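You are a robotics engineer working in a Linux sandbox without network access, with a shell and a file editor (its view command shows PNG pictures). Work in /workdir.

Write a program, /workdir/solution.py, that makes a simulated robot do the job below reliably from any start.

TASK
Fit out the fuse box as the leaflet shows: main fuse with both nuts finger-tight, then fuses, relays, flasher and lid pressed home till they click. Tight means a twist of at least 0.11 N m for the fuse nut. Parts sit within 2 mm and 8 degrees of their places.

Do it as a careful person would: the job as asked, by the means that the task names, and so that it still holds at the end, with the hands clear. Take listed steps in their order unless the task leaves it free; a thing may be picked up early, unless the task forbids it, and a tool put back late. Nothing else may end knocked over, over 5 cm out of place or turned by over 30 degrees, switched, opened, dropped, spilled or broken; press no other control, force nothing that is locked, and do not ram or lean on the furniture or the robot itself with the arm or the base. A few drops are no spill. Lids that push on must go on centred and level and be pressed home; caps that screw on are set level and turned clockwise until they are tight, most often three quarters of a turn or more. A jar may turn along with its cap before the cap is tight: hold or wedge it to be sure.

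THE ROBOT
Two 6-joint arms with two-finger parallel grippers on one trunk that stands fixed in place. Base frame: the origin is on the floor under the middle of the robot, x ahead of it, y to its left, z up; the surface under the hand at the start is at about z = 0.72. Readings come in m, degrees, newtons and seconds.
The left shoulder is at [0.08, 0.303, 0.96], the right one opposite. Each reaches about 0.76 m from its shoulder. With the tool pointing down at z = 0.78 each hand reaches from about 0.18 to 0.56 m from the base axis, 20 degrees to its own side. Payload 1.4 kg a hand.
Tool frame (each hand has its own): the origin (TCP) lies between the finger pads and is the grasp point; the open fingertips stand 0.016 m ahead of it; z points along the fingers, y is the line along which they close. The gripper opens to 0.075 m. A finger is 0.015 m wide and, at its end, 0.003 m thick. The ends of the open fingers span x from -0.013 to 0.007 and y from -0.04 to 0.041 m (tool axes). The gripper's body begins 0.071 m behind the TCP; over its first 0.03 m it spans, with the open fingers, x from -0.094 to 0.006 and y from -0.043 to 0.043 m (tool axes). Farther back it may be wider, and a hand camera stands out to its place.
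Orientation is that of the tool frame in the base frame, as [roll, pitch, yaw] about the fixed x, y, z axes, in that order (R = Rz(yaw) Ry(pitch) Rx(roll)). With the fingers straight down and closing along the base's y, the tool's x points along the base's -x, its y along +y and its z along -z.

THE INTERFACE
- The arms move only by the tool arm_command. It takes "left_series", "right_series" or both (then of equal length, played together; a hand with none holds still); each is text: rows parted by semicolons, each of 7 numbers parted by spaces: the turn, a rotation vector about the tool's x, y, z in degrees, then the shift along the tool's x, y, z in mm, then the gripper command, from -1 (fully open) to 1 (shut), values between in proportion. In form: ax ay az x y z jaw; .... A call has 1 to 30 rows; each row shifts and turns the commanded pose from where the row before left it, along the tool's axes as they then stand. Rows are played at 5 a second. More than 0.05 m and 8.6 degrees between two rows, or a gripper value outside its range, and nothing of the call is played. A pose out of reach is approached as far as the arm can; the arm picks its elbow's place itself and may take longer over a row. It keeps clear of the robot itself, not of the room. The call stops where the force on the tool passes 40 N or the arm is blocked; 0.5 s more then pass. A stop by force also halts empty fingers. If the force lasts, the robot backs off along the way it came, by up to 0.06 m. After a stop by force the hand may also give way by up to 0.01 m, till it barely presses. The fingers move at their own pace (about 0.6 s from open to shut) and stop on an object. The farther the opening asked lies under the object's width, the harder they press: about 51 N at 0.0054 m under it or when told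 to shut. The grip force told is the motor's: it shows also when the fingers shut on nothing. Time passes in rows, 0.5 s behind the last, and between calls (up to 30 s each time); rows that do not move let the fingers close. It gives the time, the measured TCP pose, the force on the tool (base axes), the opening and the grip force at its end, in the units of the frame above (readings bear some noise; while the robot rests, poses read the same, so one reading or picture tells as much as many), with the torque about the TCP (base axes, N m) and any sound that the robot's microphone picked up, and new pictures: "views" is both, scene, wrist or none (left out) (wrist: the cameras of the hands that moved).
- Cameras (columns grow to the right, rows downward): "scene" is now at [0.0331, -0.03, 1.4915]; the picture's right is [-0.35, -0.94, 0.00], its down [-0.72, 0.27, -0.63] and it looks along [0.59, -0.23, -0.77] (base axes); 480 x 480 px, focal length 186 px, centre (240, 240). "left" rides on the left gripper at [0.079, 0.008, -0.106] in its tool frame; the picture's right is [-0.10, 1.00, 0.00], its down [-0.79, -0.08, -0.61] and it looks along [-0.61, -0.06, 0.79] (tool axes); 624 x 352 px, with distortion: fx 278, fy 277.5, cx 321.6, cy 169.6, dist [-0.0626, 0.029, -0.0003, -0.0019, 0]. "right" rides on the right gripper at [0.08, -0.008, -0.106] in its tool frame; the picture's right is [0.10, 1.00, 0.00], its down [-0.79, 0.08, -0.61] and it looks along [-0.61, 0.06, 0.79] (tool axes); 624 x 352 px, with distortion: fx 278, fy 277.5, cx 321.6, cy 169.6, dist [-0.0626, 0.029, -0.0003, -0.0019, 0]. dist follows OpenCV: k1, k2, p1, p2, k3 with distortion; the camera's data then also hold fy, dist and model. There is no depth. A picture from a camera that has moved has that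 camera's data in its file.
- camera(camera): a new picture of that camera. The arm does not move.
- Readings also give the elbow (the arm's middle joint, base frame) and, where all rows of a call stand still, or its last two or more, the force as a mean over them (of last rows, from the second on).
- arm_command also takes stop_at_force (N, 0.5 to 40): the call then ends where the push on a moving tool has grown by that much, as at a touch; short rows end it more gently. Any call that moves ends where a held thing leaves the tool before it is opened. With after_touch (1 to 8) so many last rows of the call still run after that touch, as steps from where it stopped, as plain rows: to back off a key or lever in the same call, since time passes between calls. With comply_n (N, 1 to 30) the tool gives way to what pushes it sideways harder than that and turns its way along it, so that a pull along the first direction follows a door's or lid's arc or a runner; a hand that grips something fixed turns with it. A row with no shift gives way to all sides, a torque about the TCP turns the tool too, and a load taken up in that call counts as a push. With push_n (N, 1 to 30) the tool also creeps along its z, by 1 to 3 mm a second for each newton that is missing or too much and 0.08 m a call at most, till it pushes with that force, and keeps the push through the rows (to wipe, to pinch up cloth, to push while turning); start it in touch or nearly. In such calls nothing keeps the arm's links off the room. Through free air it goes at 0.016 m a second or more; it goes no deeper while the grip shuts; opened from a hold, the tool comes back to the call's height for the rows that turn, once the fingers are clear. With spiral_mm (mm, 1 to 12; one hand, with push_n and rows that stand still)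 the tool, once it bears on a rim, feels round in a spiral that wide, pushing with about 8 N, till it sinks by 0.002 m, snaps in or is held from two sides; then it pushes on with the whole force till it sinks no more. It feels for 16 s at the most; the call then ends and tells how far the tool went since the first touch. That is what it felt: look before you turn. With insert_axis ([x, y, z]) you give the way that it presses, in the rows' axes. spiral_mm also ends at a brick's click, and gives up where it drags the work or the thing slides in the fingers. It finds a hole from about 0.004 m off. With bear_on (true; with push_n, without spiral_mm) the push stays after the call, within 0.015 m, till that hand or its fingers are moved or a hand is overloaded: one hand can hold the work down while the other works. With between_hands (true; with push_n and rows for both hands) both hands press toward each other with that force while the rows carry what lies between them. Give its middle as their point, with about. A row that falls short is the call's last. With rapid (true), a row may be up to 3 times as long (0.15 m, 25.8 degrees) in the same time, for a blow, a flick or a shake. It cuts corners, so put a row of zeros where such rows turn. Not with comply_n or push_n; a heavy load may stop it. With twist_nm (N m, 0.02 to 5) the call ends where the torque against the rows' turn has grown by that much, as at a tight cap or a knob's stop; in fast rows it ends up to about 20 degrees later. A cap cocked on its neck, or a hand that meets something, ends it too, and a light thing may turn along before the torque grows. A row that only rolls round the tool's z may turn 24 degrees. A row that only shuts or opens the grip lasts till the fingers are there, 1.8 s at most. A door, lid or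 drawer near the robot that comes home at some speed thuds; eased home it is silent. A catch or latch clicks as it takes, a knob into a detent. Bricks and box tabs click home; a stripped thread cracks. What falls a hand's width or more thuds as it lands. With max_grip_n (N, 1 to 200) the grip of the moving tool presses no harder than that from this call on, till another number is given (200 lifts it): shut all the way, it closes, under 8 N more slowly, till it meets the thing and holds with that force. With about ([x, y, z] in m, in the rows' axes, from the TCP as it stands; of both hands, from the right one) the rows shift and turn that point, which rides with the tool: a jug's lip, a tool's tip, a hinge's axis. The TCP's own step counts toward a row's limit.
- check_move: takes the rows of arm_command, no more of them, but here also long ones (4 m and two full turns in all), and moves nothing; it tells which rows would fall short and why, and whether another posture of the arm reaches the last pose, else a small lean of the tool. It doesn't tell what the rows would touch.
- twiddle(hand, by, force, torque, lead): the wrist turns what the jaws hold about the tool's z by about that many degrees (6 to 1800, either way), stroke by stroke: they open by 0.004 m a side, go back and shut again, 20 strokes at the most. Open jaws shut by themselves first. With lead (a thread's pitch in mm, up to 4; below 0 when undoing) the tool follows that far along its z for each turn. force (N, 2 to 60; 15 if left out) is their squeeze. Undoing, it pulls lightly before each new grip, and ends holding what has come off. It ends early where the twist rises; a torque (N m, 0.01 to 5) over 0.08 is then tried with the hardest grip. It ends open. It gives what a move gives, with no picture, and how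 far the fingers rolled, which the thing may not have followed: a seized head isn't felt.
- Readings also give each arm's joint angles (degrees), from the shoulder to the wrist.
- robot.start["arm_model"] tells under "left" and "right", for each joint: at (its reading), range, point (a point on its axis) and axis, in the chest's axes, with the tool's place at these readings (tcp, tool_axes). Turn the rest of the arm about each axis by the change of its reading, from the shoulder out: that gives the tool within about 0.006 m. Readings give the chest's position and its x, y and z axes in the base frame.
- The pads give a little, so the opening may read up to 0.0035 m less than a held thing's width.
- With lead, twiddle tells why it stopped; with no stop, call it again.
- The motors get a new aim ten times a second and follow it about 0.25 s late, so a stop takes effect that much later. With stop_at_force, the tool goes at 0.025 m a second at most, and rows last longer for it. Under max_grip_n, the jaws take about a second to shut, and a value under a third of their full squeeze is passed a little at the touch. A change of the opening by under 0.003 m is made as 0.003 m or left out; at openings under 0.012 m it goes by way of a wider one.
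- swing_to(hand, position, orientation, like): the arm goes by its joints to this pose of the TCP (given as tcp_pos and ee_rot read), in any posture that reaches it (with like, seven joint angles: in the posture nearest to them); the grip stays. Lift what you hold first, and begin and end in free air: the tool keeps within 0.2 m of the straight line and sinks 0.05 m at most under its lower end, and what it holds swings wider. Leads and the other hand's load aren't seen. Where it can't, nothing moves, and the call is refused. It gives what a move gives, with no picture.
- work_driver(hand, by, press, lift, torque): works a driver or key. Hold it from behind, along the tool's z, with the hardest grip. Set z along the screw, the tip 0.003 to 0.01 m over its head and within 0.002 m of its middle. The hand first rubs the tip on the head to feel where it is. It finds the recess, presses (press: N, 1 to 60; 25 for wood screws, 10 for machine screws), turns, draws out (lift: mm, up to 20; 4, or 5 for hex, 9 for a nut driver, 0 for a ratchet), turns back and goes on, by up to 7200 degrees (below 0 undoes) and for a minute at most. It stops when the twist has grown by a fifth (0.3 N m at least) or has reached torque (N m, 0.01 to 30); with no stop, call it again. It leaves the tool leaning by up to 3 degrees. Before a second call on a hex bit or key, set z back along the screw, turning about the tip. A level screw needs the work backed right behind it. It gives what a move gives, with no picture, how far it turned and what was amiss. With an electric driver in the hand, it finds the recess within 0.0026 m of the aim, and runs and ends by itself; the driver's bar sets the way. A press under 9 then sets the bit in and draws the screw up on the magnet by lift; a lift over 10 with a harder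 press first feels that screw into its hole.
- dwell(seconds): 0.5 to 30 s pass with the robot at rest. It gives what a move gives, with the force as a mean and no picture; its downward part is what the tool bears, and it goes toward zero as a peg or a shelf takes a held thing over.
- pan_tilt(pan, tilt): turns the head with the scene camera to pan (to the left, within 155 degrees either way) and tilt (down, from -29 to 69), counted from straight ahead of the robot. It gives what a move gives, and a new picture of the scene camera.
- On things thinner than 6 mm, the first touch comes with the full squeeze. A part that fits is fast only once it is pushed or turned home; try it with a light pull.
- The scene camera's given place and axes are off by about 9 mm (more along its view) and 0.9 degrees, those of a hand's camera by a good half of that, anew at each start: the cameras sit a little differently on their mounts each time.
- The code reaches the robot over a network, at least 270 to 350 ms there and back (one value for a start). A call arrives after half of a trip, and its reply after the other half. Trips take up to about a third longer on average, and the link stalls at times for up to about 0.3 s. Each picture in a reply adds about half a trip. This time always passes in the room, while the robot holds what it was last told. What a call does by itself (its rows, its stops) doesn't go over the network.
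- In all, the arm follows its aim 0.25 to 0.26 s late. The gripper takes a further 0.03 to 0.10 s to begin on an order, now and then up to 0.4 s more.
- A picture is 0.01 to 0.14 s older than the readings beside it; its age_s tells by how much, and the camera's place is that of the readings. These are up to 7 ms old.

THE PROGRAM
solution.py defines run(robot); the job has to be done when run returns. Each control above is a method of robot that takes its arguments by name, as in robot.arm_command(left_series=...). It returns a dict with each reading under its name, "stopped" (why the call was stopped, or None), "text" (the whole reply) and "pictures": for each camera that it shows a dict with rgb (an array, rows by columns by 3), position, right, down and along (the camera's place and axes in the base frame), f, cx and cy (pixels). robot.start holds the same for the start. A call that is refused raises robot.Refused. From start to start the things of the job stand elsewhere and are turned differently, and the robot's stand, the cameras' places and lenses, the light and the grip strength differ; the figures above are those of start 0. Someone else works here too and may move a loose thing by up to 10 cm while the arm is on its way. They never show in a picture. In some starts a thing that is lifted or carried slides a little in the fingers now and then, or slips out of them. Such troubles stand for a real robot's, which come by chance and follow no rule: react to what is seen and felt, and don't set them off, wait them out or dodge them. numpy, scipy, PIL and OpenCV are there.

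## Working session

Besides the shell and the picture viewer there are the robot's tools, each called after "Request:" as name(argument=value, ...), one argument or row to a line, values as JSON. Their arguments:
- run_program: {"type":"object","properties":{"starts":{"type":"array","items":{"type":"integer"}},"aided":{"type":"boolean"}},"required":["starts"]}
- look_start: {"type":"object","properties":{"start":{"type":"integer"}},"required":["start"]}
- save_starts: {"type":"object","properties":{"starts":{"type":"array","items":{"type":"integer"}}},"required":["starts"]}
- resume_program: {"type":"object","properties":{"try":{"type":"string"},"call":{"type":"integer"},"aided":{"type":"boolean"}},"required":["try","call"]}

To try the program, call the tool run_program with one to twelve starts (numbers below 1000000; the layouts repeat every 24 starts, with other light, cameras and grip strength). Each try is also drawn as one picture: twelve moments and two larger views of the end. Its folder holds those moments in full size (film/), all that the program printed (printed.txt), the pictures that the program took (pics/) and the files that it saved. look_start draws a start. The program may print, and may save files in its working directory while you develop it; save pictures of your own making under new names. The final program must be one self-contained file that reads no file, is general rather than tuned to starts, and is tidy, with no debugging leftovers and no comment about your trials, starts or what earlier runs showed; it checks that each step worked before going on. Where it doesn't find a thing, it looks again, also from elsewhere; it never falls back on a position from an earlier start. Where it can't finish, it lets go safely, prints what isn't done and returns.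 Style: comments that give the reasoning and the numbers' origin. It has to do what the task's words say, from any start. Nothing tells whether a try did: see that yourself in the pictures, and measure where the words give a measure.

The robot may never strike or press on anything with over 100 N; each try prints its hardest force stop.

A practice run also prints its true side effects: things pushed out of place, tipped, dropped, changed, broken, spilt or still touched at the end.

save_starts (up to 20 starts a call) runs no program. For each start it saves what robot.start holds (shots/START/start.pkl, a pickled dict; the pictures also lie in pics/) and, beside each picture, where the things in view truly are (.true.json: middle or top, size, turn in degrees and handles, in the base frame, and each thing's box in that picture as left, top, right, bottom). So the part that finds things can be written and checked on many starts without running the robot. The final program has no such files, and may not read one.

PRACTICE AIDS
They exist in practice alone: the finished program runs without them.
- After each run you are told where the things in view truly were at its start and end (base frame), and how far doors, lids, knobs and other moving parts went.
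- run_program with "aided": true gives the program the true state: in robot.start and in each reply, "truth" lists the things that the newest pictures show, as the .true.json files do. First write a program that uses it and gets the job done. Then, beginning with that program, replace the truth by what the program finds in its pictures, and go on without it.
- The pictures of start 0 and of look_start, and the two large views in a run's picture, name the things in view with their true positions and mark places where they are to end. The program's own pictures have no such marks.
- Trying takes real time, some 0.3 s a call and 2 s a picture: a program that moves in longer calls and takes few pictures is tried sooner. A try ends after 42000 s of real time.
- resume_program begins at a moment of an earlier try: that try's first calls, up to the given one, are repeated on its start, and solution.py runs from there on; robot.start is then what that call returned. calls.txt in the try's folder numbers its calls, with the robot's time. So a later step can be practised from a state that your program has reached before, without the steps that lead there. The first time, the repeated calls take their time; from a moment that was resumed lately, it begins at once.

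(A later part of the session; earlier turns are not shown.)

```bash
cd /workdir && cat src/s1_geom.py src/s2_arm.py
```

```text
import copy
import functools
import itertools

import cv2
import numpy as np
from scipy.optimize import least_squares
from scipy.spatial import ConvexHull, cKDTree
from scipy.spatial.transform import Rotation

cv2.setNumThreads(1)
MM = 0.001
DEG = np.pi / 180
UP = np.array([0.0, 0.0, 1.0])
U6 = np.repeat([MM, DEG], 3)        # units of three shifts and three turns


class Trouble(Exception):
    """A step did not work out; the caller looks again and tries anew."""


# ---------------------------------------------------------------- geometry
# A pose is a 4 x 4 matrix.  Lengths are in metres, angles in radians.

def unit(v):
    return np.asarray(v, float) / np.linalg.norm(v)


def rot(v):
    """Rotation matrix of a rotation vector."""
    return cv2.Rodrigues(np.asarray(v, float))[0]


def rotvec(R):
    return Rotation.from_matrix(R).as_rotvec()


def pose(p=(0, 0, 0), R=None):
    T = np.eye(4)
    T[:3, 3] = p
    if R is not None:
        T[:3, :3] = R
    return T


def shift(x=0.0, y=0.0, z=0.0):
    return pose((x, y, z))


def turn(x=0.0, y=0.0, z=0.0):
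    return pose(R=rot((x, y, z)))


def inv(T):
    return pose(-T[:3, :3].T @ T[:3, 3], T[:3, :3].T)


def apply(T, points):
    return np.asarray(points, float) @ T[:3, :3].T + T[:3, 3]


def nudge(T, d):
    """T shifted by d[:3] and turned by d[3:], both along its own axes."""
    return T @ pose(d[:3], rot(d[3:]))


def between(A, B):
    """The six numbers that nudge A into B."""
    D = inv(A) @ B
    return np.r_[D[:3, 3], rotvec(D[:3, :3])]


def blend(A, B, s):
    return nudge(A, s * between(A, B))


def wrap(angle, period=2 * np.pi):
    return (angle + period / 2) % period - period / 2


def heading(v):
    return np.arctan2(v[1], v[0])


def poses(p, R):
    """A stack of poses."""
    T = np.zeros(np.broadcast_shapes(np.shape(p)[:-1], R.shape[:-2]) + (4, 4))
    T[..., :3, :3], T[..., :3, 3], T[..., 3, 3] = R, p, 1.0
    return T


def attitudes(yaw, lean=0.0, roll=0.0, side=0.0):
    """Tool orientations: fingers down, facing `yaw`, leaning forward by `lean` and to the left by
    `side`.  Without roll the camera is behind the fingers."""
    yaw, lean, roll, side = np.broadcast_arrays(yaw, lean, roll, side)
    R = Rotation.from_euler("ZYX", np.stack([yaw, -lean, side], -1))
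    return (R * Rotation.from_euler("YZ", np.stack([np.full(roll.shape, np.pi), roll], -1))).as_matrix()


def combinations(*values):
    """Every combination of the values, as one flat array for each argument."""
    return [a.ravel() for a in np.meshgrid(*values, indexing="ij")]


def cuboid(low, high):
    return np.array(list(itertools.product(*zip(low, high))), float)


def fill(corners, spacing):
    """Points on the faces of a body whose eight corners are ordered as those of `cuboid`."""
    corners = np.reshape(corners, (2, 2, 2, 3))
    shares = [np.linspace(0, 1, int(np.linalg.norm(np.diff(corners, axis=k), axis=-1).max() / spacing) + 2) for k in range(3)]
    a, b, c = combinations(*shares)
    skin = (a % 1) * (b % 1) * (c % 1) == 0
    return np.einsum("in,jn,kn,ijkd->nd", *[np.array([1 - s[skin], s[skin]]) for s in (a, b, c)], corners)


def grid(xs, ys, z=0.0):
    X, Y = np.meshgrid(xs, ys, indexing="ij")
    return np.stack([X, Y, np.full_like(X, z)], -1)


# ---------------------------------------------------------------- pictures

class View:
    """One picture and the pose of its camera (x right, y down, z along the view)."""

    def __init__(self, picture):
        self.rgb = np.ascontiguousarray(picture["rgb"])
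        axes = np.array([picture["right"], picture["down"], picture["along"]], float).T
        self.T = pose(picture["position"], Rotation.from_matrix(axes).as_matrix())
        self.K = np.array([[picture["f"], 0, picture["cx"]],
                           [0, picture.get("fy", picture["f"]), picture["cy"]], [0, 0, 1.0]])
        self.dist = np.array(picture.get("dist", np.zeros(5)), float)
        self.free = self.outside([])        # 0 where a gripper hides the scene

    @property
    def centre(self):
        return self.T[:3, 3]

    def pixels(self, P):
        """Pixels of points that are given in the camera's axes."""
        z = np.maximum(P[..., 2], 1e-4)
        x, y = P[..., 0] / z, P[..., 1] / z
        k1, k2, p1, p2, k3 = self.dist.tolist()
        (fx, _, cx), (_, fy, cy), _ = self.K.tolist()
        r = np.minimum(x * x + y * y, 4.0)
        g = 1 + r * (k1 + r * (k2 + r * k3))
        u = x * g + 2 * p1 * x * y + p2 * (r + 2 * x * x)
        v = y * g + p1 * (r + 2 * y * y) + 2 * p2 * x * y
        return np.stack([fx * u + cx, fy * v + cy], -1)

    def project(self, P):
        return self.pixels((np.asarray(P, float) - self.centre) @ self.T[:3, :3])

    def rays(self, uv):
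        uv = np.asarray(uv, float)
        n = cv2.undistortPointsIter(uv.reshape(-1, 1, 2), self.K, self.dist, None, None, (3, 20, 1e-9))
        n = n.reshape(uv.shape)
        return np.concatenate([n, np.ones_like(n[..., :1])], -1) @ self.T[:3, :3].T

    def on_level(self, uv, z):
        d = self.rays(uv)
        return self.centre + d * ((z - self.centre[2]) / d[..., 2])[..., None]

    def sample(self, uv, image=None, zero=0):
        """Interpolated values, less `zero`, at a two-dimensional array of pixels; 0 outside the picture."""
        uv = np.clip(uv, -1e4, 1e4).astype(np.float32)
        values = cv2.remap(self.rgb if image is None else image, uv[..., 0], uv[..., 1], cv2.INTER_LINEAR, borderValue=zero)
        return values.astype(np.float32) - zero

    def colour(self, uv, name):
        """How surely the pixels have a colour, from -1 to 1, once `classify` has worked that out."""
        return self.sample(uv, self.colours[name], 128) / 127

    def masked(self, mask):
        """A copy in which all outside the mask counts as unseen."""
        view = copy.copy(self)
        view.free = self.free * mask
        view.colours = {name: np.where(mask, image, np.uint8(128)) for name, image in self.colours.items()}
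        return view

    def outside(self, bodies, margin=0):
        """A mask of the pixels that show none of the convex bodies, each given by its points."""
        mask = np.ones(self.rgb.shape[:2], np.uint8)
        for points in bodies:
            P = (points - self.centre) @ self.T[:3, :3]
            P = P[P[:, 2] > 0.25 * np.linalg.norm(P, axis=1)]        # the rest is far out of the picture
            if len(P):
                hull = cv2.convexHull(self.pixels(P).round().astype(np.int32))
                cv2.fillConvexPoly(mask, hull, 0)
                cv2.polylines(mask, [hull], True, 0, max(1, 2 * margin))
        return mask


# ---------------------------------------------------------------- the arms

JOINTS = [0, 1, 3, 4, 5, 6]        # the third of the seven readings is a dummy
FULL_OPENING = 0.075
TIP = 16 * MM                      # the fingertips, ahead of the TCP
# Joint stiffness (N m / rad), from force readings against the joints' lag when pressing on the bench.
STIFFNESS = np.array([80.0, 80.0, 80.0, 10.0, 10.0, 10.0])
# Lag at which a joint breaks loose from its friction: first guesses, refined as the arm moves.
FRICTION = np.array([0.6, 1.7, 1.1, 1.3, 1.1, 0.9]) * DEG
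STRETCHED = 22 * DEG               # the controller straightens the elbow to about 18 degrees
BENT = 36 * DEG                    # a straighter elbow leaves little room for corrections


def finger_solids(opening):
    """The two fingers as four convex bodies in the tool frame.

    A finger, measured with the other hand's camera, is a wedge: 13 x 3 mm at the tip, its edge
    away from the camera sloping back at 47 degrees, 7 mm thick 30 mm up and 22 mm at its root.
    """
    tip = [(6, 0, 16), (-7, 0, 16), (6, 3, 16), (-7, 3, 16)]
    waist = [(4.5, 0, -14), (-40, 0, -14), (4.5, 7, -14), (-40, 7, -14)]
    root = [(2, 0, -66), (-94, 0, -55), (2, 22, -66), (-94, 22, -55)]
    return [(np.array(a + b) * MM + [0, opening / 2, 0]) * [1, side, 1]
            for side in (1, -1) for a, b in ((tip, waist), (waist, root))]


GRIPPER_BODY = cuboid((-0.094, -0.05, -0.10), (0.006, 0.05, -0.062))


@functools.lru_cache(maxsize=64)
def gripper_points(opening):
    """Points of the gripper and the wrist, and the distance that each must keep from things."""
    fingers = finger_solids(opening)
    groups = [(fill(fingers[k], 3 * MM), 0.0) for k in (0, 2)] + [(fill(fingers[k], 10 * MM), 4.0) for k in (1, 3)]
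    groups += [(fill(GRIPPER_BODY, 14 * MM), 6.0),
               (np.linspace((-0.01, 0, -0.115), (0.07, 0, -0.115), 7), 14.0),    # the camera's stalk
               ([(0.086, 0, -0.114)], 24.0),                                     # the camera
               ([(-0.044, 0, z) for z in (-0.125, -0.15, -0.17, -0.2, -0.24)], 48.0)]
    return (np.vstack([points for points, _ in groups]).astype(np.float32),
            np.concatenate([np.full(len(points), radius * MM, np.float32) for points, radius in groups]))


class Hand:
    """One arm with its gripper and camera.

    Joint values `q` are always motor readings.  `tool(q)` is where the tool truly is: it adds the
    joint errors found by `calibrate`.  The command is tracked as joint values too, since friction
    and stiffness belong to the joints.
    """

    def __init__(self, robot, side):
        self.robot, self.side = robot, side
        start, model = robot.start, robot.start["arm_model"][side]
        chest = np.array(start["chest position"], float)
        self.q_start = np.array(model["at"])[JOINTS] * DEG
        self.limits = np.array(model["range"])[JOINTS] * DEG
        self.points = np.array(model["point"])[JOINTS] + chest
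        self.axes = np.array([unit(model["axis"][j]) for j in JOINTS])
        self.twists = np.zeros((6, 4, 4))
        self.twists[:, :3, :3], self.twists[:, :3, 3] = np.cross(np.eye(3), self.axes[:, None]), np.cross(self.points, self.axes)
        axes = Rotation.from_matrix(np.array(model["tool_axes"]).T).as_matrix()
        self.tool_start = pose(model["tcp"] + chest, axes)
        self.shoulder, hinge, elbow, pitch, yaw, _ = self.points
        wrist = yaw + self.axes[4] * ((pitch - yaw) @ self.axes[4])     # where the last two axes meet
        self.wrist = apply(inv(self.tool_start), wrist)
        self.hinge = np.linalg.norm((hinge - self.shoulder)[:2]) + 1j * (hinge - self.shoulder)[2]
        self.links = np.linalg.norm([elbow - hinge, pitch - elbow, wrist - pitch], axis=1)
        self.signs = np.sign(self.angles(self.forward(self.q_start + 0.01)) - self.angles(self.tool_start))
        self.zeros = self.q_start - self.signs * self.angles(self.tool_start)
        self.edge = {1: FRICTION.copy(), -1: FRICTION.copy()}
        self.jaw = -1.0
        self.load, self.grip = None, None       # the part that is held, and its pose in the tool frame
        self.heard = ""
        self.box = None                         # the box as this hand's camera last had it
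        self.adrift = False
        self.read(start)
        self.command = self.q.copy()
        self.eye_drawn = inv(self.forward(self.q)) @ View(start["pictures"][side]).T
        self.set_errors(np.zeros(17))
        self.sightings = []

    # -- kinematics

    def chain(self, q):
        """Tool poses by the arm's model, and their Jacobians (joints by rows; shift, then turn)."""
        angles = (q - self.q_start)[..., None, None]
        M = np.eye(4) + np.sin(angles) * self.twists + (1 - np.cos(angles)) * (self.twists @ self.twists)
        for j in range(1, 6):
            M[..., j, :, :] = M[..., j - 1, :, :] @ M[..., j, :, :]
        T = M[..., 5, :, :] @ self.tool_start
        axes, points = ((M[..., :3, :3] @ vectors[..., None])[..., 0] for vectors in (self.axes, self.points))
        return T, np.concatenate([np.cross(axes, T[..., None, :3, 3] - points - M[..., :3, 3]), axes], -1)

    def forward(self, q):
        return self.chain(q)[0]

    def droop(self, q):
        """How far the joints give under the arm's weight: 0.44 degrees at the shoulder and 0.68 at the
        wrist for a level link; the wrist's yaw has 0.17 of play to each side."""
        _, lift, bend, wrist, yaw, _ = np.moveaxis((q - self.zeros) * self.signs, -1, 0)
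        level = np.cos(lift - bend + wrist)
        shoulder = np.cos(lift) + 0.6 * np.cos(lift - bend) + 0.25 * level
        none = np.zeros_like(level)
        return np.stack([none, -0.44 * shoulder, none, -0.68 * level * np.cos(yaw), -0.17 * np.tanh(10 * np.sin(yaw)), none], -1) * DEG * self.signs

    def slip(self, q):
        """True joint angles less the readings.  Besides a fixed offset and the droop there is a share
        that acts like a shift and a tilt of the arm's foot, up to 8.6 degrees in any joint.  Form and
        figures were fitted to pictures of the box from some hundred postures."""
        T, J = self.chain(q)
        wanted = J[..., :3] @ (self.foot + np.cross(self.tilt, T[..., :3, 3] - self.shoulder))[..., None] + J[..., 3:] @ self.tilt[:, None]
        share = np.linalg.solve(J @ np.swapaxes(J, -1, -2) + 0.008 ** 2 * np.eye(6), wanted)[..., 0]
        return self.offsets + self.droop(q) + share / np.maximum(1, np.abs(share).max(-1, keepdims=True) / (8.6 * DEG))

    def tool(self, q=None):
        q = self.q if q is None else np.asarray(q)
        return self.forward(q + self.slip(q))

    def set_errors(self, errors):
        """Errors of the six joints, of the camera's place (6) and of the arm's foot (3 shifts, 2 tilts).

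        The same fit gives their means, and shows that the large errors of the wrist come with others
        that keep the tool near its place: 4.2 mm of the foot for a degree of pitch, and 0.3 degrees of
        the first joint for one of yaw.
        """
        self.errors = errors
        self.offsets = errors[:6] + [0.3 * errors[4], 0.09 * DEG, 0.2 * DEG, 0, 0, 0]
        self.eye = nudge(self.eye_drawn, errors[6:12])
        self.foot = errors[12:15] + (np.array([4.2, 0, -0.6]) * errors[3] / DEG + [1.3, 0, -1.4]) * MM
        self.tilt = np.array([errors[15], errors[16] - 0.89 * DEG, 0])

    def angles(self, T):
        """The arm's six angles for tool poses T, each up to a sign and a constant; NaN if too far.

        Shoulder, elbow and wrist pitch work in one upright plane, in which a point is written as a
        complex number: reach + i height.
        """
        wrist = T[..., :3, :3] @ self.wrist + T[..., :3, 3] - self.shoulder
        swing = np.arctan2(wrist[..., 1], wrist[..., 0])
        flat = (T[..., 0, :3] + 1j * T[..., 1, :3]) * np.exp(-1j * swing)[..., None]
        x, y, z = np.moveaxis(flat.real + 1j * T[..., 2, :3], -1, 0)
        z = z / np.abs(z)
        upper, fore, short = self.links
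        span = np.hypot(wrist[..., 0], wrist[..., 1]) + 1j * wrist[..., 2] - short * z - self.hinge
        cosine = (np.abs(span) ** 2 - upper ** 2 - fore ** 2) / (2 * upper * fore)
        bend = np.arccos(np.where(np.abs(cosine) < 1, cosine, np.nan))
        lift = np.angle(span) + np.arctan2(fore * np.sin(bend), upper + fore * np.cos(bend))
        return np.stack([swing, lift, bend, wrap(np.angle(z) - lift + bend), np.arcsin(flat.imag[..., 2].clip(-1, 1)),
                         np.arctan2((y / z).imag, -(x / z).imag)], -1)

    def postures(self, T, elbow=BENT, margin=4 * DEG):
        """Readings at which the tool is truly at the poses T; NaN where the arm cannot take them."""
        true = self.angles(T) * self.signs + self.zeros
        q = true - self.offsets
        near = ((q > self.limits[:, 0] - 5 * DEG) & (q < self.limits[:, 1] + 5 * DEG)).all(-1)
        for _ in range(5 * near.any()):
            q[near] = true[near] - self.slip(q[near])
        fine = near & ((q > self.limits[:, 0] + margin) & (q < self.limits[:, 1] - margin)).all(-1) & (q[..., 2] > elbow)
        return np.where(fine[..., None], q, np.nan)

    def solve(self, T, elbow=STRETCHED, margin=2 * DEG):
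        q = self.postures(T, elbow, margin)
        if np.isnan(q[0]):
            raise Trouble("out of the %s arm's reach" % self.side)
        return q

    # -- readings

    def read(self, reply):
        """Takes the state from a reply.  The joints come in tenths of a degree, and the tool's
        position in tenths of a millimetre; together they give the joints more finely."""
        name = self.side + "_"
        q = np.array(reply[name + "joint angles"], float)[JOINTS] * DEG
        R = Rotation.from_euler("xyz", reply[name + "ee_rot"], degrees=True).as_matrix()
        self.reading = pose(reply[name + "tcp_pos"], R)
        T, J = self.chain(q)
        weights = np.array([6e3] * 3 + [2e3] * 9)
        error = np.r_[self.reading[:3, 3] - T[:3, 3], rotvec(R @ T[:3, :3].T), np.zeros(6)]
        self.q = q + np.linalg.lstsq(np.vstack([J.T, np.eye(6)]) * weights[:, None], error * weights, rcond=None)[0]
        self.opening = reply[name + "opening"]
        self.grip_force = reply[name + "gripper_force"]
        self.force = np.array(reply.get(name + "mean force", reply[name + "contact_force"]), float)
        self.moment = np.array(reply[name + "moment"], float)
        self.reply = reply

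    def holding(self):
        """Whether the part is still between the fingers.  The pads give by up to 3.5 mm."""
        return self.load is not None and self.opening > 2 * self.load.kind.half.min() - 3.5 * MM

    def check_load(self):
        if not self.holding():
            raise Trouble("the %s slipped from the fingers" % self.load.name)

    def view(self, picture=None):
        """A picture of this hand's camera (a new one if none is given) with its true pose."""
        view = View(picture or self.robot.camera(camera=self.side)["pictures"][self.side])
        view.q, view.opening, view.tool, view.hand = self.q.copy(), self.opening, self.tool(), self
        view.T = view.tool @ self.eye
        margin = 2 if len(self.sightings) > 8 else 16        # pixels; the camera's mount is some 5 mm off at first
        view.free = view.outside([apply(view.tool, body) for body in finger_solids(self.opening) + [fill(GRIPPER_BODY, 0.02)]], margin)
        keep_view(view)  #DBG
        return view

    # -- moving

    def rows(self, commands):
        """Rows for arm_command that pass through the given joint commands."""
        rows, last = [], self.command
        for q in commands:
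            step = between(self.forward(last), self.forward(q))
            parts = int(max(np.linalg.norm(step[:3]) / 0.045, np.linalg.norm(step[3:]) / (7.8 * DEG))) + 1
            for k in range(parts):
                d = between(*(self.forward(last + (q - last) * (k + i) / parts) for i in (0, 1)))
                rows.append(" ".join("%.4f" % v for v in (*d[3:] / DEG, *d[:3] / MM, self.jaw)))
            last = q
        return rows

    def send(self, rows, **options):
        reply = self.robot.arm_command(**{self.side + "_series": ";".join(rows)}, **options)
        self.take(reply)
        return reply

    def take(self, reply):
        self.read(reply)
        self.heard += " ".join(line for line in reply["text"].splitlines() if line.startswith("heard"))
        trace(self, reply)  #DBG

    def play(self, commands, **options):
        """Commands the joints as given.  Returns whether all of it was played."""
        if self.adrift:
            self.rebase()
        rows = self.rows(commands)
        for first in range(0, len(rows), 30):
            reply = self.send(rows[first:first + 30], **options)
            if reply["stopped"] or "out of reach" in reply["text"]:
                self.rebase()
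                return False
        self.command = np.array(commands[-1])
        return True

    def rebase(self):
        """After a stop or a built-in routine the command is unknown: sets it to where the arm is."""
        angles = Rotation.from_matrix(self.reading[:3, :3]).as_euler("xyz", degrees=True)
        self.command = self.q.copy()
        try:
            self.take(self.robot.swing_to(hand=self.side, position=self.reading[:3, 3].tolist(),
                                          orientation=angles.tolist(), like=self.reply[self.side + "_joint angles"]))
            self.adrift = False
        except self.robot.Refused:      # too near the robot's body: tried again before the next move
            log("rebase refused")  #DBG
            self.adrift = True

    def lead(self, direction):
        return np.where(direction > 0, self.edge[1], -self.edge[-1]) * np.abs(direction)

    def learn(self, missed, way, gain):
        """A joint that fell short has more friction than was thought, one that overshot has less."""
        for j in np.flatnonzero(way):
            edge = self.edge[int(way[j])]
            edge[j] = np.clip(edge[j] + gain[j] * np.clip(missed[j] * way[j], -0.6 * DEG, 0.6 * DEG), 0.1 * DEG, FRICTION[j] + 1.5 * DEG)

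    def must_play(self, commands, **options):
        if not self.play(commands, **options):
            raise Trouble("the %s arm was stopped: %s" % (self.side, self.reply["stopped"]))

    def follow(self, path, learn=True, push=0.0, **options):
        """Moves the joints along `path`.  A joint only turns while its command leads it by its
        friction lag, so that lead is added on the way and taken off at the end."""
        at, way, commands = self.q.copy(), np.zeros(6), []
        for q in path:
            moving = np.abs(q - at) > 0.04 * DEG
            way = np.where(moving, np.sign(q - at), way)
            if not commands:
                commands.append(at + 0.8 * self.lead(way))
            at = np.where(moving, q, at)
            commands.append(at + self.lead(way) - push * self.lever((0, 0, TIP))[:, 2] / STIFFNESS)
        self.must_play(commands + commands[-1:] * 2 + [at], **options)
        if learn:
            self.learn(at - self.q, way, np.full(6, 0.6))

    def kick(self, step, **options):
        """A small step of the joints.  A lead that lasts for only one row moves a joint by 0.3 of what
        it has beyond the friction, which gives finer steps than stick and slip otherwise allow."""
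        start, way = self.q.copy(), np.sign(step)
        short = np.abs(step) < 0.35 * DEG
        held = start + np.where(short, 0, step + self.lead(way))
        peak = held + np.where(short, step / 0.3 + self.lead(way) + 0.2 * DEG * way, 0)
        self.must_play([held] * (0 if short.all() else 2) + [peak, start + step], **options)
        self.learn(start + step - self.q, way, np.where(short, 1.0, 0.5))

    def line(self, T, step=15 * MM, start=None):
        """Joint path that takes the tool straight to T."""
        A = self.tool(start)
        d = between(A, T)
        count = int(max(np.linalg.norm(d[:3]) / step, np.linalg.norm(d[3:]) / (5 * DEG))) + 1
        return [self.solve(nudge(A, d * k / count), STRETCHED - 4 * DEG, DEG) for k in range(1, count + 1)]

    def arc(self, goal, start=None):
        """Joint path that turns all joints evenly, in steps of about a row."""
        q = self.q if start is None else start
        count = int(np.abs((goal - q) / [4, 4, 4, 5, 6, 7]).max() / DEG) + 1
        return [q + (goal - q) * k / count for k in range(1, count + 1)]

    def go(self, T, step=15 * MM, **options):
        self.follow(self.line(T, step), **options)

    def lever(self, point):
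        """How `point` of the tool moves with each joint (by rows)."""
        T, J = self.chain(self.q + self.slip(self.q))
        return J[:, :3] + np.cross(J[:, 3:], T[:3, :3] @ point)

    def settle(self, T, point=(0, 0, TIP), within=0.5 * MM, angle=0.7 * DEG, scale=(1, 1, 1), tries=10):
        """Brings `point` of the tool onto its place in the pose T; returns the distance left.

        T may be a function that tells the pose from a new picture.  The wrist is left alone once it
        is within `angle`, and the large joints make up for it.  `scale` weighs the error along the
        base's axes.
        """
        options = {"views": "wrist"} if callable(T) else {}
        if callable(T):
            self.play([self.command], **options)
        for attempt in range(tries + 1):
            goal = T(self.view(self.reply["pictures"][self.side])) if callable(T) else T
            error = apply(goal, point) - apply(self.tool(), point)
            left, step = np.linalg.norm(error * scale), self.solve(goal) - self.q
            step[3:] *= np.abs(step[3:]) > angle * np.array([1, 0.7, 0.7]) * (1 + 0.15 * attempt)
            if (left < within * (1 + 0.1 * attempt) and not step[3:].any()) or attempt == tries:
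                log('settled', attempt, error / MM)  #DBG
                return left
            J = self.lever(point)
            step[:3] = np.linalg.solve(J[:3] @ J[:3].T + 1e-4 * np.eye(3), J[:3] @ (error - step[3:] @ J[3:]))
            step[:3] *= np.linalg.norm(J[:3] * scale, axis=1) * np.abs(step[:3]) > 0.45 * within
            self.kick(step, **options)

    def dip(self, distance, force):
        """Lowers the tool by `distance` and on until it bears with about `force`.  The shoulder alone does
        it: a way that is known exactly, since the other joints stay stuck."""
        down = -self.lever((0, 0, TIP))[1, 2] * np.eye(6)[1]
        start = self.q + 0.9 * self.lead(np.sign(down))
        extra = distance * down / (down @ down) + force * down / STIFFNESS + 0.1 * self.lead(np.sign(down))
        self.play([start + extra * k / 4 for k in range(5)] + [start + extra] * 2 + [self.q.copy()])

    def press(self, T, point, force, rise=5, hold=3):
        """Moves `point` of the tool straight to its place in T and pushes on with `force`, then eases off.

        Each joint is commanded beyond its place by just the torque that this force asks of it.  A
        plain command beyond the contact would push askew and let the soft wrist fold.
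        """
        goal = self.solve(T, STRETCHED - 4 * DEG, DEG)
        torque = self.lever(point) @ force
        way = np.where(np.abs(goal - self.q) > 0.12 * DEG, np.sign(goal - self.q), 0)
        start = self.q + 0.9 * self.lead(way)
        peak = goal + 0.9 * self.lead(way) + torque / STIFFNESS
        self.play([start + (peak - start) * k / rise for k in range(rise + 1)] + [peak] * hold)
        return self.force

    def ease(self):
        self.play([(self.command + self.q) / 2, self.q.copy()])

    def set_opening(self, opening):
        """Opens or closes the fingers to a width, with the arm at rest."""
        self.jaw = float(np.clip(1 - 2 * opening / FULL_OPENING, -1, 1))
        self.play([self.command] * 3)
```

```bash
cd /workdir && cat src/s3k_kinds.py src/s5_room.py
```

```text
# ---------------------------------------------------------------- the parts
# A part's frame has its origin in the middle of its body; when it is fitted, its axes are the box's,
# and its head points up.  Sizes were measured with the hand cameras.

X, Y, Z = np.eye(3)
# The flat of a finger near its tip, in the tool frame.
PAD = np.array([(x, 0, 16 - s) for s in np.arange(0, 26, 0.5) for x in np.arange(6, -7.1 - 1.1 * s, -0.5)]) * MM


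class Grip:
    """A way to hold a part: closing along `across` from the side `up`, with the tool leaning by `lean`.

    The fingers reach `depth` under the part's face.  They are centred on it, or else they leave
    `out` of its head free for the other hand.  `G` is the tool's pose in the part's frame.
    """

    def __init__(self, kind, up, across, lean, depth, out=None):
        self.touch = depth > np.ptp(kind.body.corners @ up) - 0.5 * MM      # the fingertips go down to the bench
        if kind.name == "main" and up[2] > 0.5 and abs(across[1]) > 0.5:
            depth = min(depth, 10.5 * MM)                                    # or to the main fuse's tabs
        self.up, self.lean, self.depth, self.out = up, lean, depth, out
        corners = kind.shape.corners if abs(across[2]) > 0.5 else kind.body.corners
        low, high = (corners @ across).min(), (corners @ across).max()
        self.width = high - low
        R = rot((0, -lean, 0))
        pad = PAD @ R.T
        sunk = depth - pad[:, 2].max()
        touching = pad[pad[:, 2] + sunk > 0, 0]
        along = -touching.mean() if out is None else kind.half[2] - out - touching.max()
        face = pose(up * (kind.body.corners @ up).max() + across * (low + high) / 2, np.array([np.cross(up, across), across, -up]).T)
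        self.G = face @ pose((along, 0, sunk), R)


class Kind:
    """A sort of part.

    ups    directions that can point up when it lies, one of each set that looks alike
    depth  how far below its head the fingers hold it when they fit it (mm)
    entry  how far above its seat it first meets the box (mm)
    turns  how many turns about its z fit its seat
    """

    def __init__(self, name, solids, ups, depth, entry, turns=2):
        self.name, self.shape, self.ups = name, Shape(solids, name == "flasher"), np.array(ups, float)
        self.body, self.colour = solids[0], solids[0].colour
        self.half = self.body.corners.max(0)
        self.depth, self.entry = depth * MM, entry * MM
        self.turns = np.array([turn(z=2 * np.pi * k / turns) for k in range(turns)])
        self.flat = name in ("nut", "main", "lid")        # fitted as it lies; the others lie on their side

    def resting(self, up, x, y, yaw, level):
        """Poses on a level surface; `yaw` is the heading of the head, or else of the part's x."""
        ahead = X if abs(up[2]) > 0.5 else Z
        R = Rotation.from_rotvec(np.multiply.outer(yaw, UP)).as_matrix() @ np.array([ahead, np.cross(up, ahead), up])
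        corners = self.body.corners if self.name == "blade" else self.shape.corners        # it stands only in a slot
        return poses(np.stack(np.broadcast_arrays(x, y, level - (corners @ up).min()), -1), R)

    def up(self, T):
        """The direction of the part that points up at the pose T."""
        if self.name == "flasher" and abs(T[2, 2]) < 0.7:
            return unit(T[2, :3] * (1, 1, 0))
        normals = self.body.planes[:, :3]
        return normals[(normals @ T[2, :3]).argmax()].round(6)

    def acrosses(self, up):
        """The directions along which the fingers can close, coming from `up`."""
        if abs(up[2]) < 0.5:
            lines = [Z] if self.name == "nut" else [np.cross(Z, up), Z]
        elif self.name == "nut":
            lines = [rot((0, 0, k * 60 * DEG)) @ Y for k in range(3)]
        else:
            lines = [Y, X]
        return [sign * line for line in lines for sign in (1, -1)]

    def deepest(self, up):
        """How deep the fingers go for a part that lies on the bench."""
        height = np.ptp(self.shape.corners @ up)
        return self.depth if up[2] > 0.5 else height if height < 8 * MM else min(height - 2 * MM, 21 * MM)

    def top_grips(self):
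        """Grips for fitting it."""
        return [Grip(self, Z, across, lean * DEG, self.depth) for across in self.acrosses(Z) for lean in (0, 10, 20, 30, 40, 48, -15, -30)]

    def side_grips(self, up):
        """Grips for offering it to the other hand."""
        out = min(self.depth + 2.5 * MM, 1.22 * self.half[2])
        return [Grip(self, up, np.cross(Z, up), lean * DEG, self.deepest(up), out) for lean in (0, -15, -30, 12)]

    def any_grips(self, up):
        """Grips for moving it."""
        return [Grip(self, up, across, lean * DEG, self.deepest(up) * share)
                for across in self.acrosses(up) for lean in (0, 15, 30, 40, 50, -20, -40) for share in (1.0, 0.7)]


def centred(size, colour, at=(0, 0, 0)):
    return brick(np.array(at) - np.array(size) / 2, np.array(at) + np.array(size) / 2, colour)


def blade(colour):
    pins = [centred((5.2, 0.7, 6.5), "neutral", (x, 0, -9.4)) for x in (-4.65, 4.65)]
    return Kind("blade", [centred((19.1, 5.1, 12.3), colour)] + pins, [Y, X, -Z, Z], 7, 6.5)


def cartridge(colour):
    return Kind("cartridge", [centred((12, 14, 22), colour)], [X, Y, Z], 6, 12.5)


def relay(colour):
    pins = [centred((0.8, 6.3, 11), "warm", (8.4, 0, -18))]
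    pins += [centred((6.3, 0.8, 11), "warm", (x, y, -18)) for x, y in ((0, 8.4), (0, -8.4), (-8.0, 0))]
    return Kind("relay", [centred((28, 28, 25), colour)] + pins, [-Y, -Z, Z], 11, 11, turns=1)


KINDS = {**{colour + " blade": blade(colour) for colour in ("red", "blue", "yellow", "green", "warm")},
         **{colour + " cartridge": cartridge(colour) for colour in ("pink", "green")},
         **{colour + " relay": relay(colour) for colour in ("neutral", "blue")},
         "flasher": Kind("flasher", [prism(14, -10, 13, "neutral"), prism(14, -13, -10, "black")]
                         + [centred((6.3, 0.8, 11), "warm", (0, y, -18.5)) for y in (-5, 5)], [Y, -Z, Z], 11, 11),
         "nut": Kind("nut", [prism(7.5, -5, 5, "neutral", 6)], [Z, Y], 10, 14.2, turns=24),
         "main": Kind("main", [centred((18, 26, 12), "neutral")] + [centred((16, 21, 1.5), "warm", (0, y, -5.25)) for y in (-23.5, 23.5)],
                      [Z, -Z, X], 12, 16),
         "lid": Kind("lid", [centred((12, 50, 16), "dark"), brick((-71, -98.5, -51), (71, 98.5, -8), None)], [Z], 16, 5)}


class Part:
    """One part of the job.  `seat` is its pose in the box frame when it is fitted."""

    def __init__(self, name, kind, x, y, z, black=None):
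        self.name, self.kind, self.seat = name, KINDS[kind], shift(x * MM, y * MM, z * MM)
        self.black = black      # what tells it from a grey or black part of like shape
        self.T = None           # where it was last seen
        self.turned = 0.0       # how far a nut has been screwed on
        self.fitted = self.done = self.doubted = False


def parts_list():
    """The parts in the order of the leaflet."""
    blades = [("10 A", "red"), ("15 A", "blue"), ("20 A", "yellow"), ("10 A", "red"),
              ("30 A", "green"), ("15 A", "blue"), ("5 A", "warm"), ("20 A", "yellow")]
    return [Part("main fuse", "main", 0.5, -43, 9.3), Part("left nut", "nut", 0.5, -18, 9.8), Part("right nut", "nut", 0.5, -68, 9.8),
            Part("30 A cartridge", "pink cartridge", 0.6, 74, -1.5), Part("40 A cartridge", "green cartridge", 0.6, 36, -1.5),
            Part("horn relay", "neutral relay", 43.5, 70.1, 12.5, True), Part("fan relay", "blue relay", 43.5, 23.1, 12.5),
            Part("pump relay", "neutral relay", 43.5, -23.9, 12.5, False), Part("flasher", "flasher", 43.5, -70, 13, False),
            *[Part("%s fuse of slot %d" % (rating, k + 1), colour + " blade", -43.4, 70 - 20 * k, 6.15)
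              for k, (rating, colour) in enumerate(blades)],
            Part("lid", "lid", 0, 0, 46)]


# ---------------------------------------------------------------- moving about the bench

PLATE = brick((-100, -520, 820), (150, 520, 905), None)      # the part of the robot that carries the arms
GUARD = brick((-100, -520, 795), (178, 520, 930), None)      # the controller stops a hand that enters this


def bounds(body, T):
    """A body at the pose T as an obstacle: the pose of its middle and its half size."""
    low, high = body.corners.min(0), body.corners.max(0)
    return T @ pose((low + high) / 2), (high - low) / 2


def clearances(T, points, radii, solids):
    """For each of the poses T, the least room between the points that ride on it and the solids."""
    room = np.full(len(T), 0.05, np.float32)
    world = points @ T[:, :3, :3].transpose(0, 2, 1).astype(np.float32) + T[:, None, :3, 3].astype(np.float32)
    low, high = world.min((0, 1)) - 0.1, world.max((0, 1)) + 0.1
    for S, half in solids:
        extent = np.abs(S[:3, :3]) @ half
        if (S[:3, 3] + extent < low).any() or (S[:3, 3] - extent > high).any():
            continue
        outside = np.abs((world - S[:3, 3].astype(np.float32)) @ S[:3, :3].astype(np.float32)) - half.astype(np.float32)
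        inside = np.minimum(np.maximum(np.maximum(outside[..., 0], outside[..., 1]), outside[..., 2]), 0)
        np.maximum(outside, 0, out=outside)
        room = np.minimum(room, (np.sqrt(np.einsum("npd,npd->np", outside, outside)) + inside - radii).min(1))
    return room


class Room:
    """What is known of the bench, and the moves that keep clear of it."""

    def __init__(self, robot):
        self.robot = robot
        self.hands = [Hand(robot, "left"), Hand(robot, "right")]
        self.bench = 0.72           # as the task gives it, until the pictures tell it better
        self.box = self.leaflet = None
        self.parts = parts_list()

    def nearest_first(self, point):
        return sorted(self.hands, key=lambda hand: np.linalg.norm(hand.shoulder - point))

    def other(self, hand):
        return self.hands[hand is self.hands[0]]

    def bodies(self, without=()):
        """The known things, each as a convex body and its pose."""
        if self.leaflet is None:        # until the bench is known, keep high and in front
            bodies = [(brick((235, -400, -30), (500, 600, 300), None), self.box), (brick((-600, -900, -30), (600, 900, 35), None), self.box)]
        else:                           # another leaflet stands left of ours
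            bodies = [(body, self.box) for body in [CASE, FLANGES, BLOCK, NEIGHBOUR] + BOLTS + POSTS]
            bodies += [(LEAFLET, self.leaflet), (LEAFLET, self.leaflet @ shift(0.0, 0.74))]
        held = [hand.load for hand in self.hands]
        bodies += [(body, part.T) for part in self.parts if part.T is not None and part not in [*without, *held] for body in part.kind.shape.solids]
        return bodies + [(GUARD, np.eye(4))]

    def solids(self, without=()):
        return [bounds(body, T) for body, T in self.bodies(without)]

    def room(self, hand, T, opening=None, without=(), floor=True):
        """Clearance of the gripper, and of what it holds, at each of the poses T."""
        points, radii = gripper_points(round(hand.opening if opening is None else opening, 3))
        if hand.load is not None and hand.load not in without:
            skin = apply(hand.grip, hand.load.kind.shape.edges[0, ::3]).astype(np.float32)
            points, radii = np.vstack([points, skin]), np.r_[radii, np.zeros(len(skin), np.float32)]
        T = np.reshape(T, (-1, 4, 4))
        room = clearances(T, points, radii, self.solids(without))
        if floor:
            room = np.minimum(room, (T[:, 2, :3] @ points.T + T[:, 2, 3:] - radii).min(1) - self.bench)
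        return room

    def first_clear(self, hand, T, cost, needed, elbow=BENT, **options):
        """The postures for the poses T that are in reach and clear of things, cheapest first."""
        q = hand.postures(T, elbow)
        fine = np.flatnonzero(~np.isnan(q[:, 0]))
        fine = fine[np.argsort(cost(q)[fine])]
        for first in range(0, len(fine), 16):
            some = fine[first:first + 16]
            yield from q[some[self.room(hand, T[some], **options) > needed]]

    def route(self, hand, goal, start=None):
        """A joint path to the posture `goal` that keeps 20 mm from everything where it can."""
        start = hand.q if start is None else start
        ends = hand.tool([start, goal])
        needed = min(20 * MM, self.room(hand, ends).min()) - 2 * MM
        best = None
        for rise in (0.0, 0.03, 0.06, 0.1, 0.15):
            stops = [start]
            for T in ends:
                up = max(0.0, ends[:, 2, 3].min() + rise - T[2, 3])
                for inward in (0.0, 0.4, 1.0):       # a stretched arm can rise only by drawing in
                    q = hand.postures(pose(up * (UP - inward * unit((T[:3, 3] - hand.shoulder) * (1, 1, 0)))) @ T, STRETCHED, DEG)
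                    if up > 0 and not np.isnan(q[0]):
                        stops.append(q)
                        break
            path = [q for a, b in zip(stops, stops[1:] + [goal]) for q in hand.arc(b, a)]
            halves = [(a + b) / 2 for a, b in zip([start] + path, path)]
            room = self.room(hand, hand.tool(path + halves)).min()
            if best is None or room > best[0]:
                best = room, path
            if room > needed:
                break
        if best[0] < min(needed, 4 * MM):
            raise Trouble("no clear way for the %s arm" % hand.side)
        return best[1]

    def travel(self, hand, goal, alone=True):
        if alone:
            self.park(self.other(hand))
        hand.follow(self.route(hand, goal))

    def park(self, hand):
        """Out to the side, where the hand is in the way of neither the other one nor the head."""
        side = np.sign(hand.shoulder[1])
        goal = hand.solve(pose((0.26, side * 0.42, self.bench + 0.23), attitudes(side * 30 * DEG)))
        if np.abs(goal - hand.q).max() > 4 * DEG:
            hand.follow(hand.arc(goal) if self.box is None else self.route(hand, goal))

    def view_poses(self, hand, target, distance, lean, roll, side=0.0, off=20 * DEG):
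        """Tool poses that show `target` from `distance`, `off` away from the fingers' direction."""
        R = attitudes(heading(target - hand.shoulder), lean, roll, side)
        sight = R @ [-np.sin(off), 0, np.cos(off)]
        return poses(target - sight * distance[:, None] - R @ hand.eye[:3, 3], R), sight

    def view_posture(self, hand, target, near, needed=25 * MM, way=-UP):
        """A posture that shows `target` from about the distance `near`, looking along `way`; or None."""
        distance, lean, roll, side = combinations(near * np.array([1, 1.15, 1.3, 1.5, 1.8]), np.arange(-30, 56, 5) * DEG,
                                                  np.arange(-90, 91, 30) * DEG, np.array([-15, 0, 15]) * DEG)
        T, sight = self.view_poses(hand, target, distance, lean, roll, side)
        cost = np.log(distance / np.clip(sight @ way, 0.05, 1) ** 2) + 0.05 * np.abs(roll) + 0.2 * np.abs(side)
        return next(self.first_clear(hand, T, lambda q: cost + 0.1 * np.abs(q[:, 5] - hand.q[5]), needed), None)

    def look(self, hand):
        hand.play([hand.command], views="wrist")       # the arm creeps on for a moment after a move
        return hand.view(hand.reply["pictures"][hand.side])

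    def picture(self, hand, posture):
        """A view from a posture.  If the arm stops short, the view is as good for being known."""
        try:
            self.travel(hand, posture)
        except Trouble as trouble:
            log('picture:', trouble, hand.reply['text'][-300:])  #DBG
        return self.look(hand)

    def pictures(self, targets, near):
        """Views of points, each given with the way to look along it.  One hand does its share first."""
        views = []
        for hand in sorted(self.hands, key=lambda hand: abs(hand.tool()[1, 3])):
            own = [(point, way) for point, way in targets if self.nearest_first(point)[0] is hand]
            while own:
                point, way = own.pop(int(np.argmin([np.linalg.norm(point - hand.tool()[:3, 3]) for point, _ in own])))
                posture = self.view_posture(hand, point, near, way=way)
                if posture is not None:
                    views.append(self.picture(hand, posture))
        return views

    # -- finding the box, and calibrating the arms on it

    def scene(self, pan=0.0, tilt=55.0):
        view = View(self.robot.pan_tilt(pan=pan, tilt=tilt)["pictures"]["scene"])
        keep_view(view)  #DBG
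        return view

    def sight(self, hand, view):
        """Measures the box's marks in a picture, for the calibration."""
        seen = sight_box(view, self.box, loose=True) if len(hand.sightings) > 3 else None
        if seen is None:
            seen = sight_box(view, search_marks(view, self.box), loose=True)
        if seen is not None:
            view.rgb = view.free = None
            hand.sightings.append(view)
        return seen

    def find_box(self):
        for pan in (0.0, -20.0, 20.0):
            for box in box_candidates(self.scene(pan), self.bench):
                self.box = box
                hand = self.nearest_first(box[:3, 3])[0]
                posture = self.view_posture(hand, box[:3, 3], 0.28, 48 * MM)
                seen = None if posture is None else self.sight(hand, self.picture(hand, posture))
                if seen is not None:
                    self.box = calibrate([hand], box, self.bench)
                    return
                self.park(hand)
        raise Trouble("the fuse box was not found")

    def study_box(self, hand, count=12):
        """Looks at the box from postures that differ as much as the arm allows."""
        target = self.box[:3, 3]
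        distance, lean, roll, side = combinations([0.21, 0.26, 0.31], np.arange(-30, 46, 7.5) * DEG,
                                                  np.arange(-100, 101, 25) * DEG, np.arange(-30, 31, 15) * DEG)
        T, sight = self.view_poses(hand, target, distance, lean, roll, side)
        steep = sight[:, 2] < -0.6
        if not hand.sightings:
            self.sight(hand, self.picture(hand, self.view_posture(hand, target, 0.28, 48 * MM)))
            self.box = calibrate([hand], self.box, self.bench)
        options = np.array(list(self.first_clear(hand, T[steep], lambda q: q[:, 0], 45 * MM)))
        weights = np.array([1, 1, 1, 1, 1, 0.5])
        chosen = [hand.q]
        while len(chosen) < count:
            chosen.append(options[np.linalg.norm((options[:, None] - chosen) * weights, axis=2).min(1).argmax()])
        chosen = chosen[1:]
        while chosen:
            posture = chosen.pop(int(np.argmin([np.linalg.norm(q - hand.q) for q in chosen])))
            if self.sight(hand, self.picture(hand, posture)) is not None and len(hand.sightings) in (2, 4, 7):
                calibrate([hand], self.box, self.bench)
        self.box = calibrate(self.hands, self.box, self.bench)
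```

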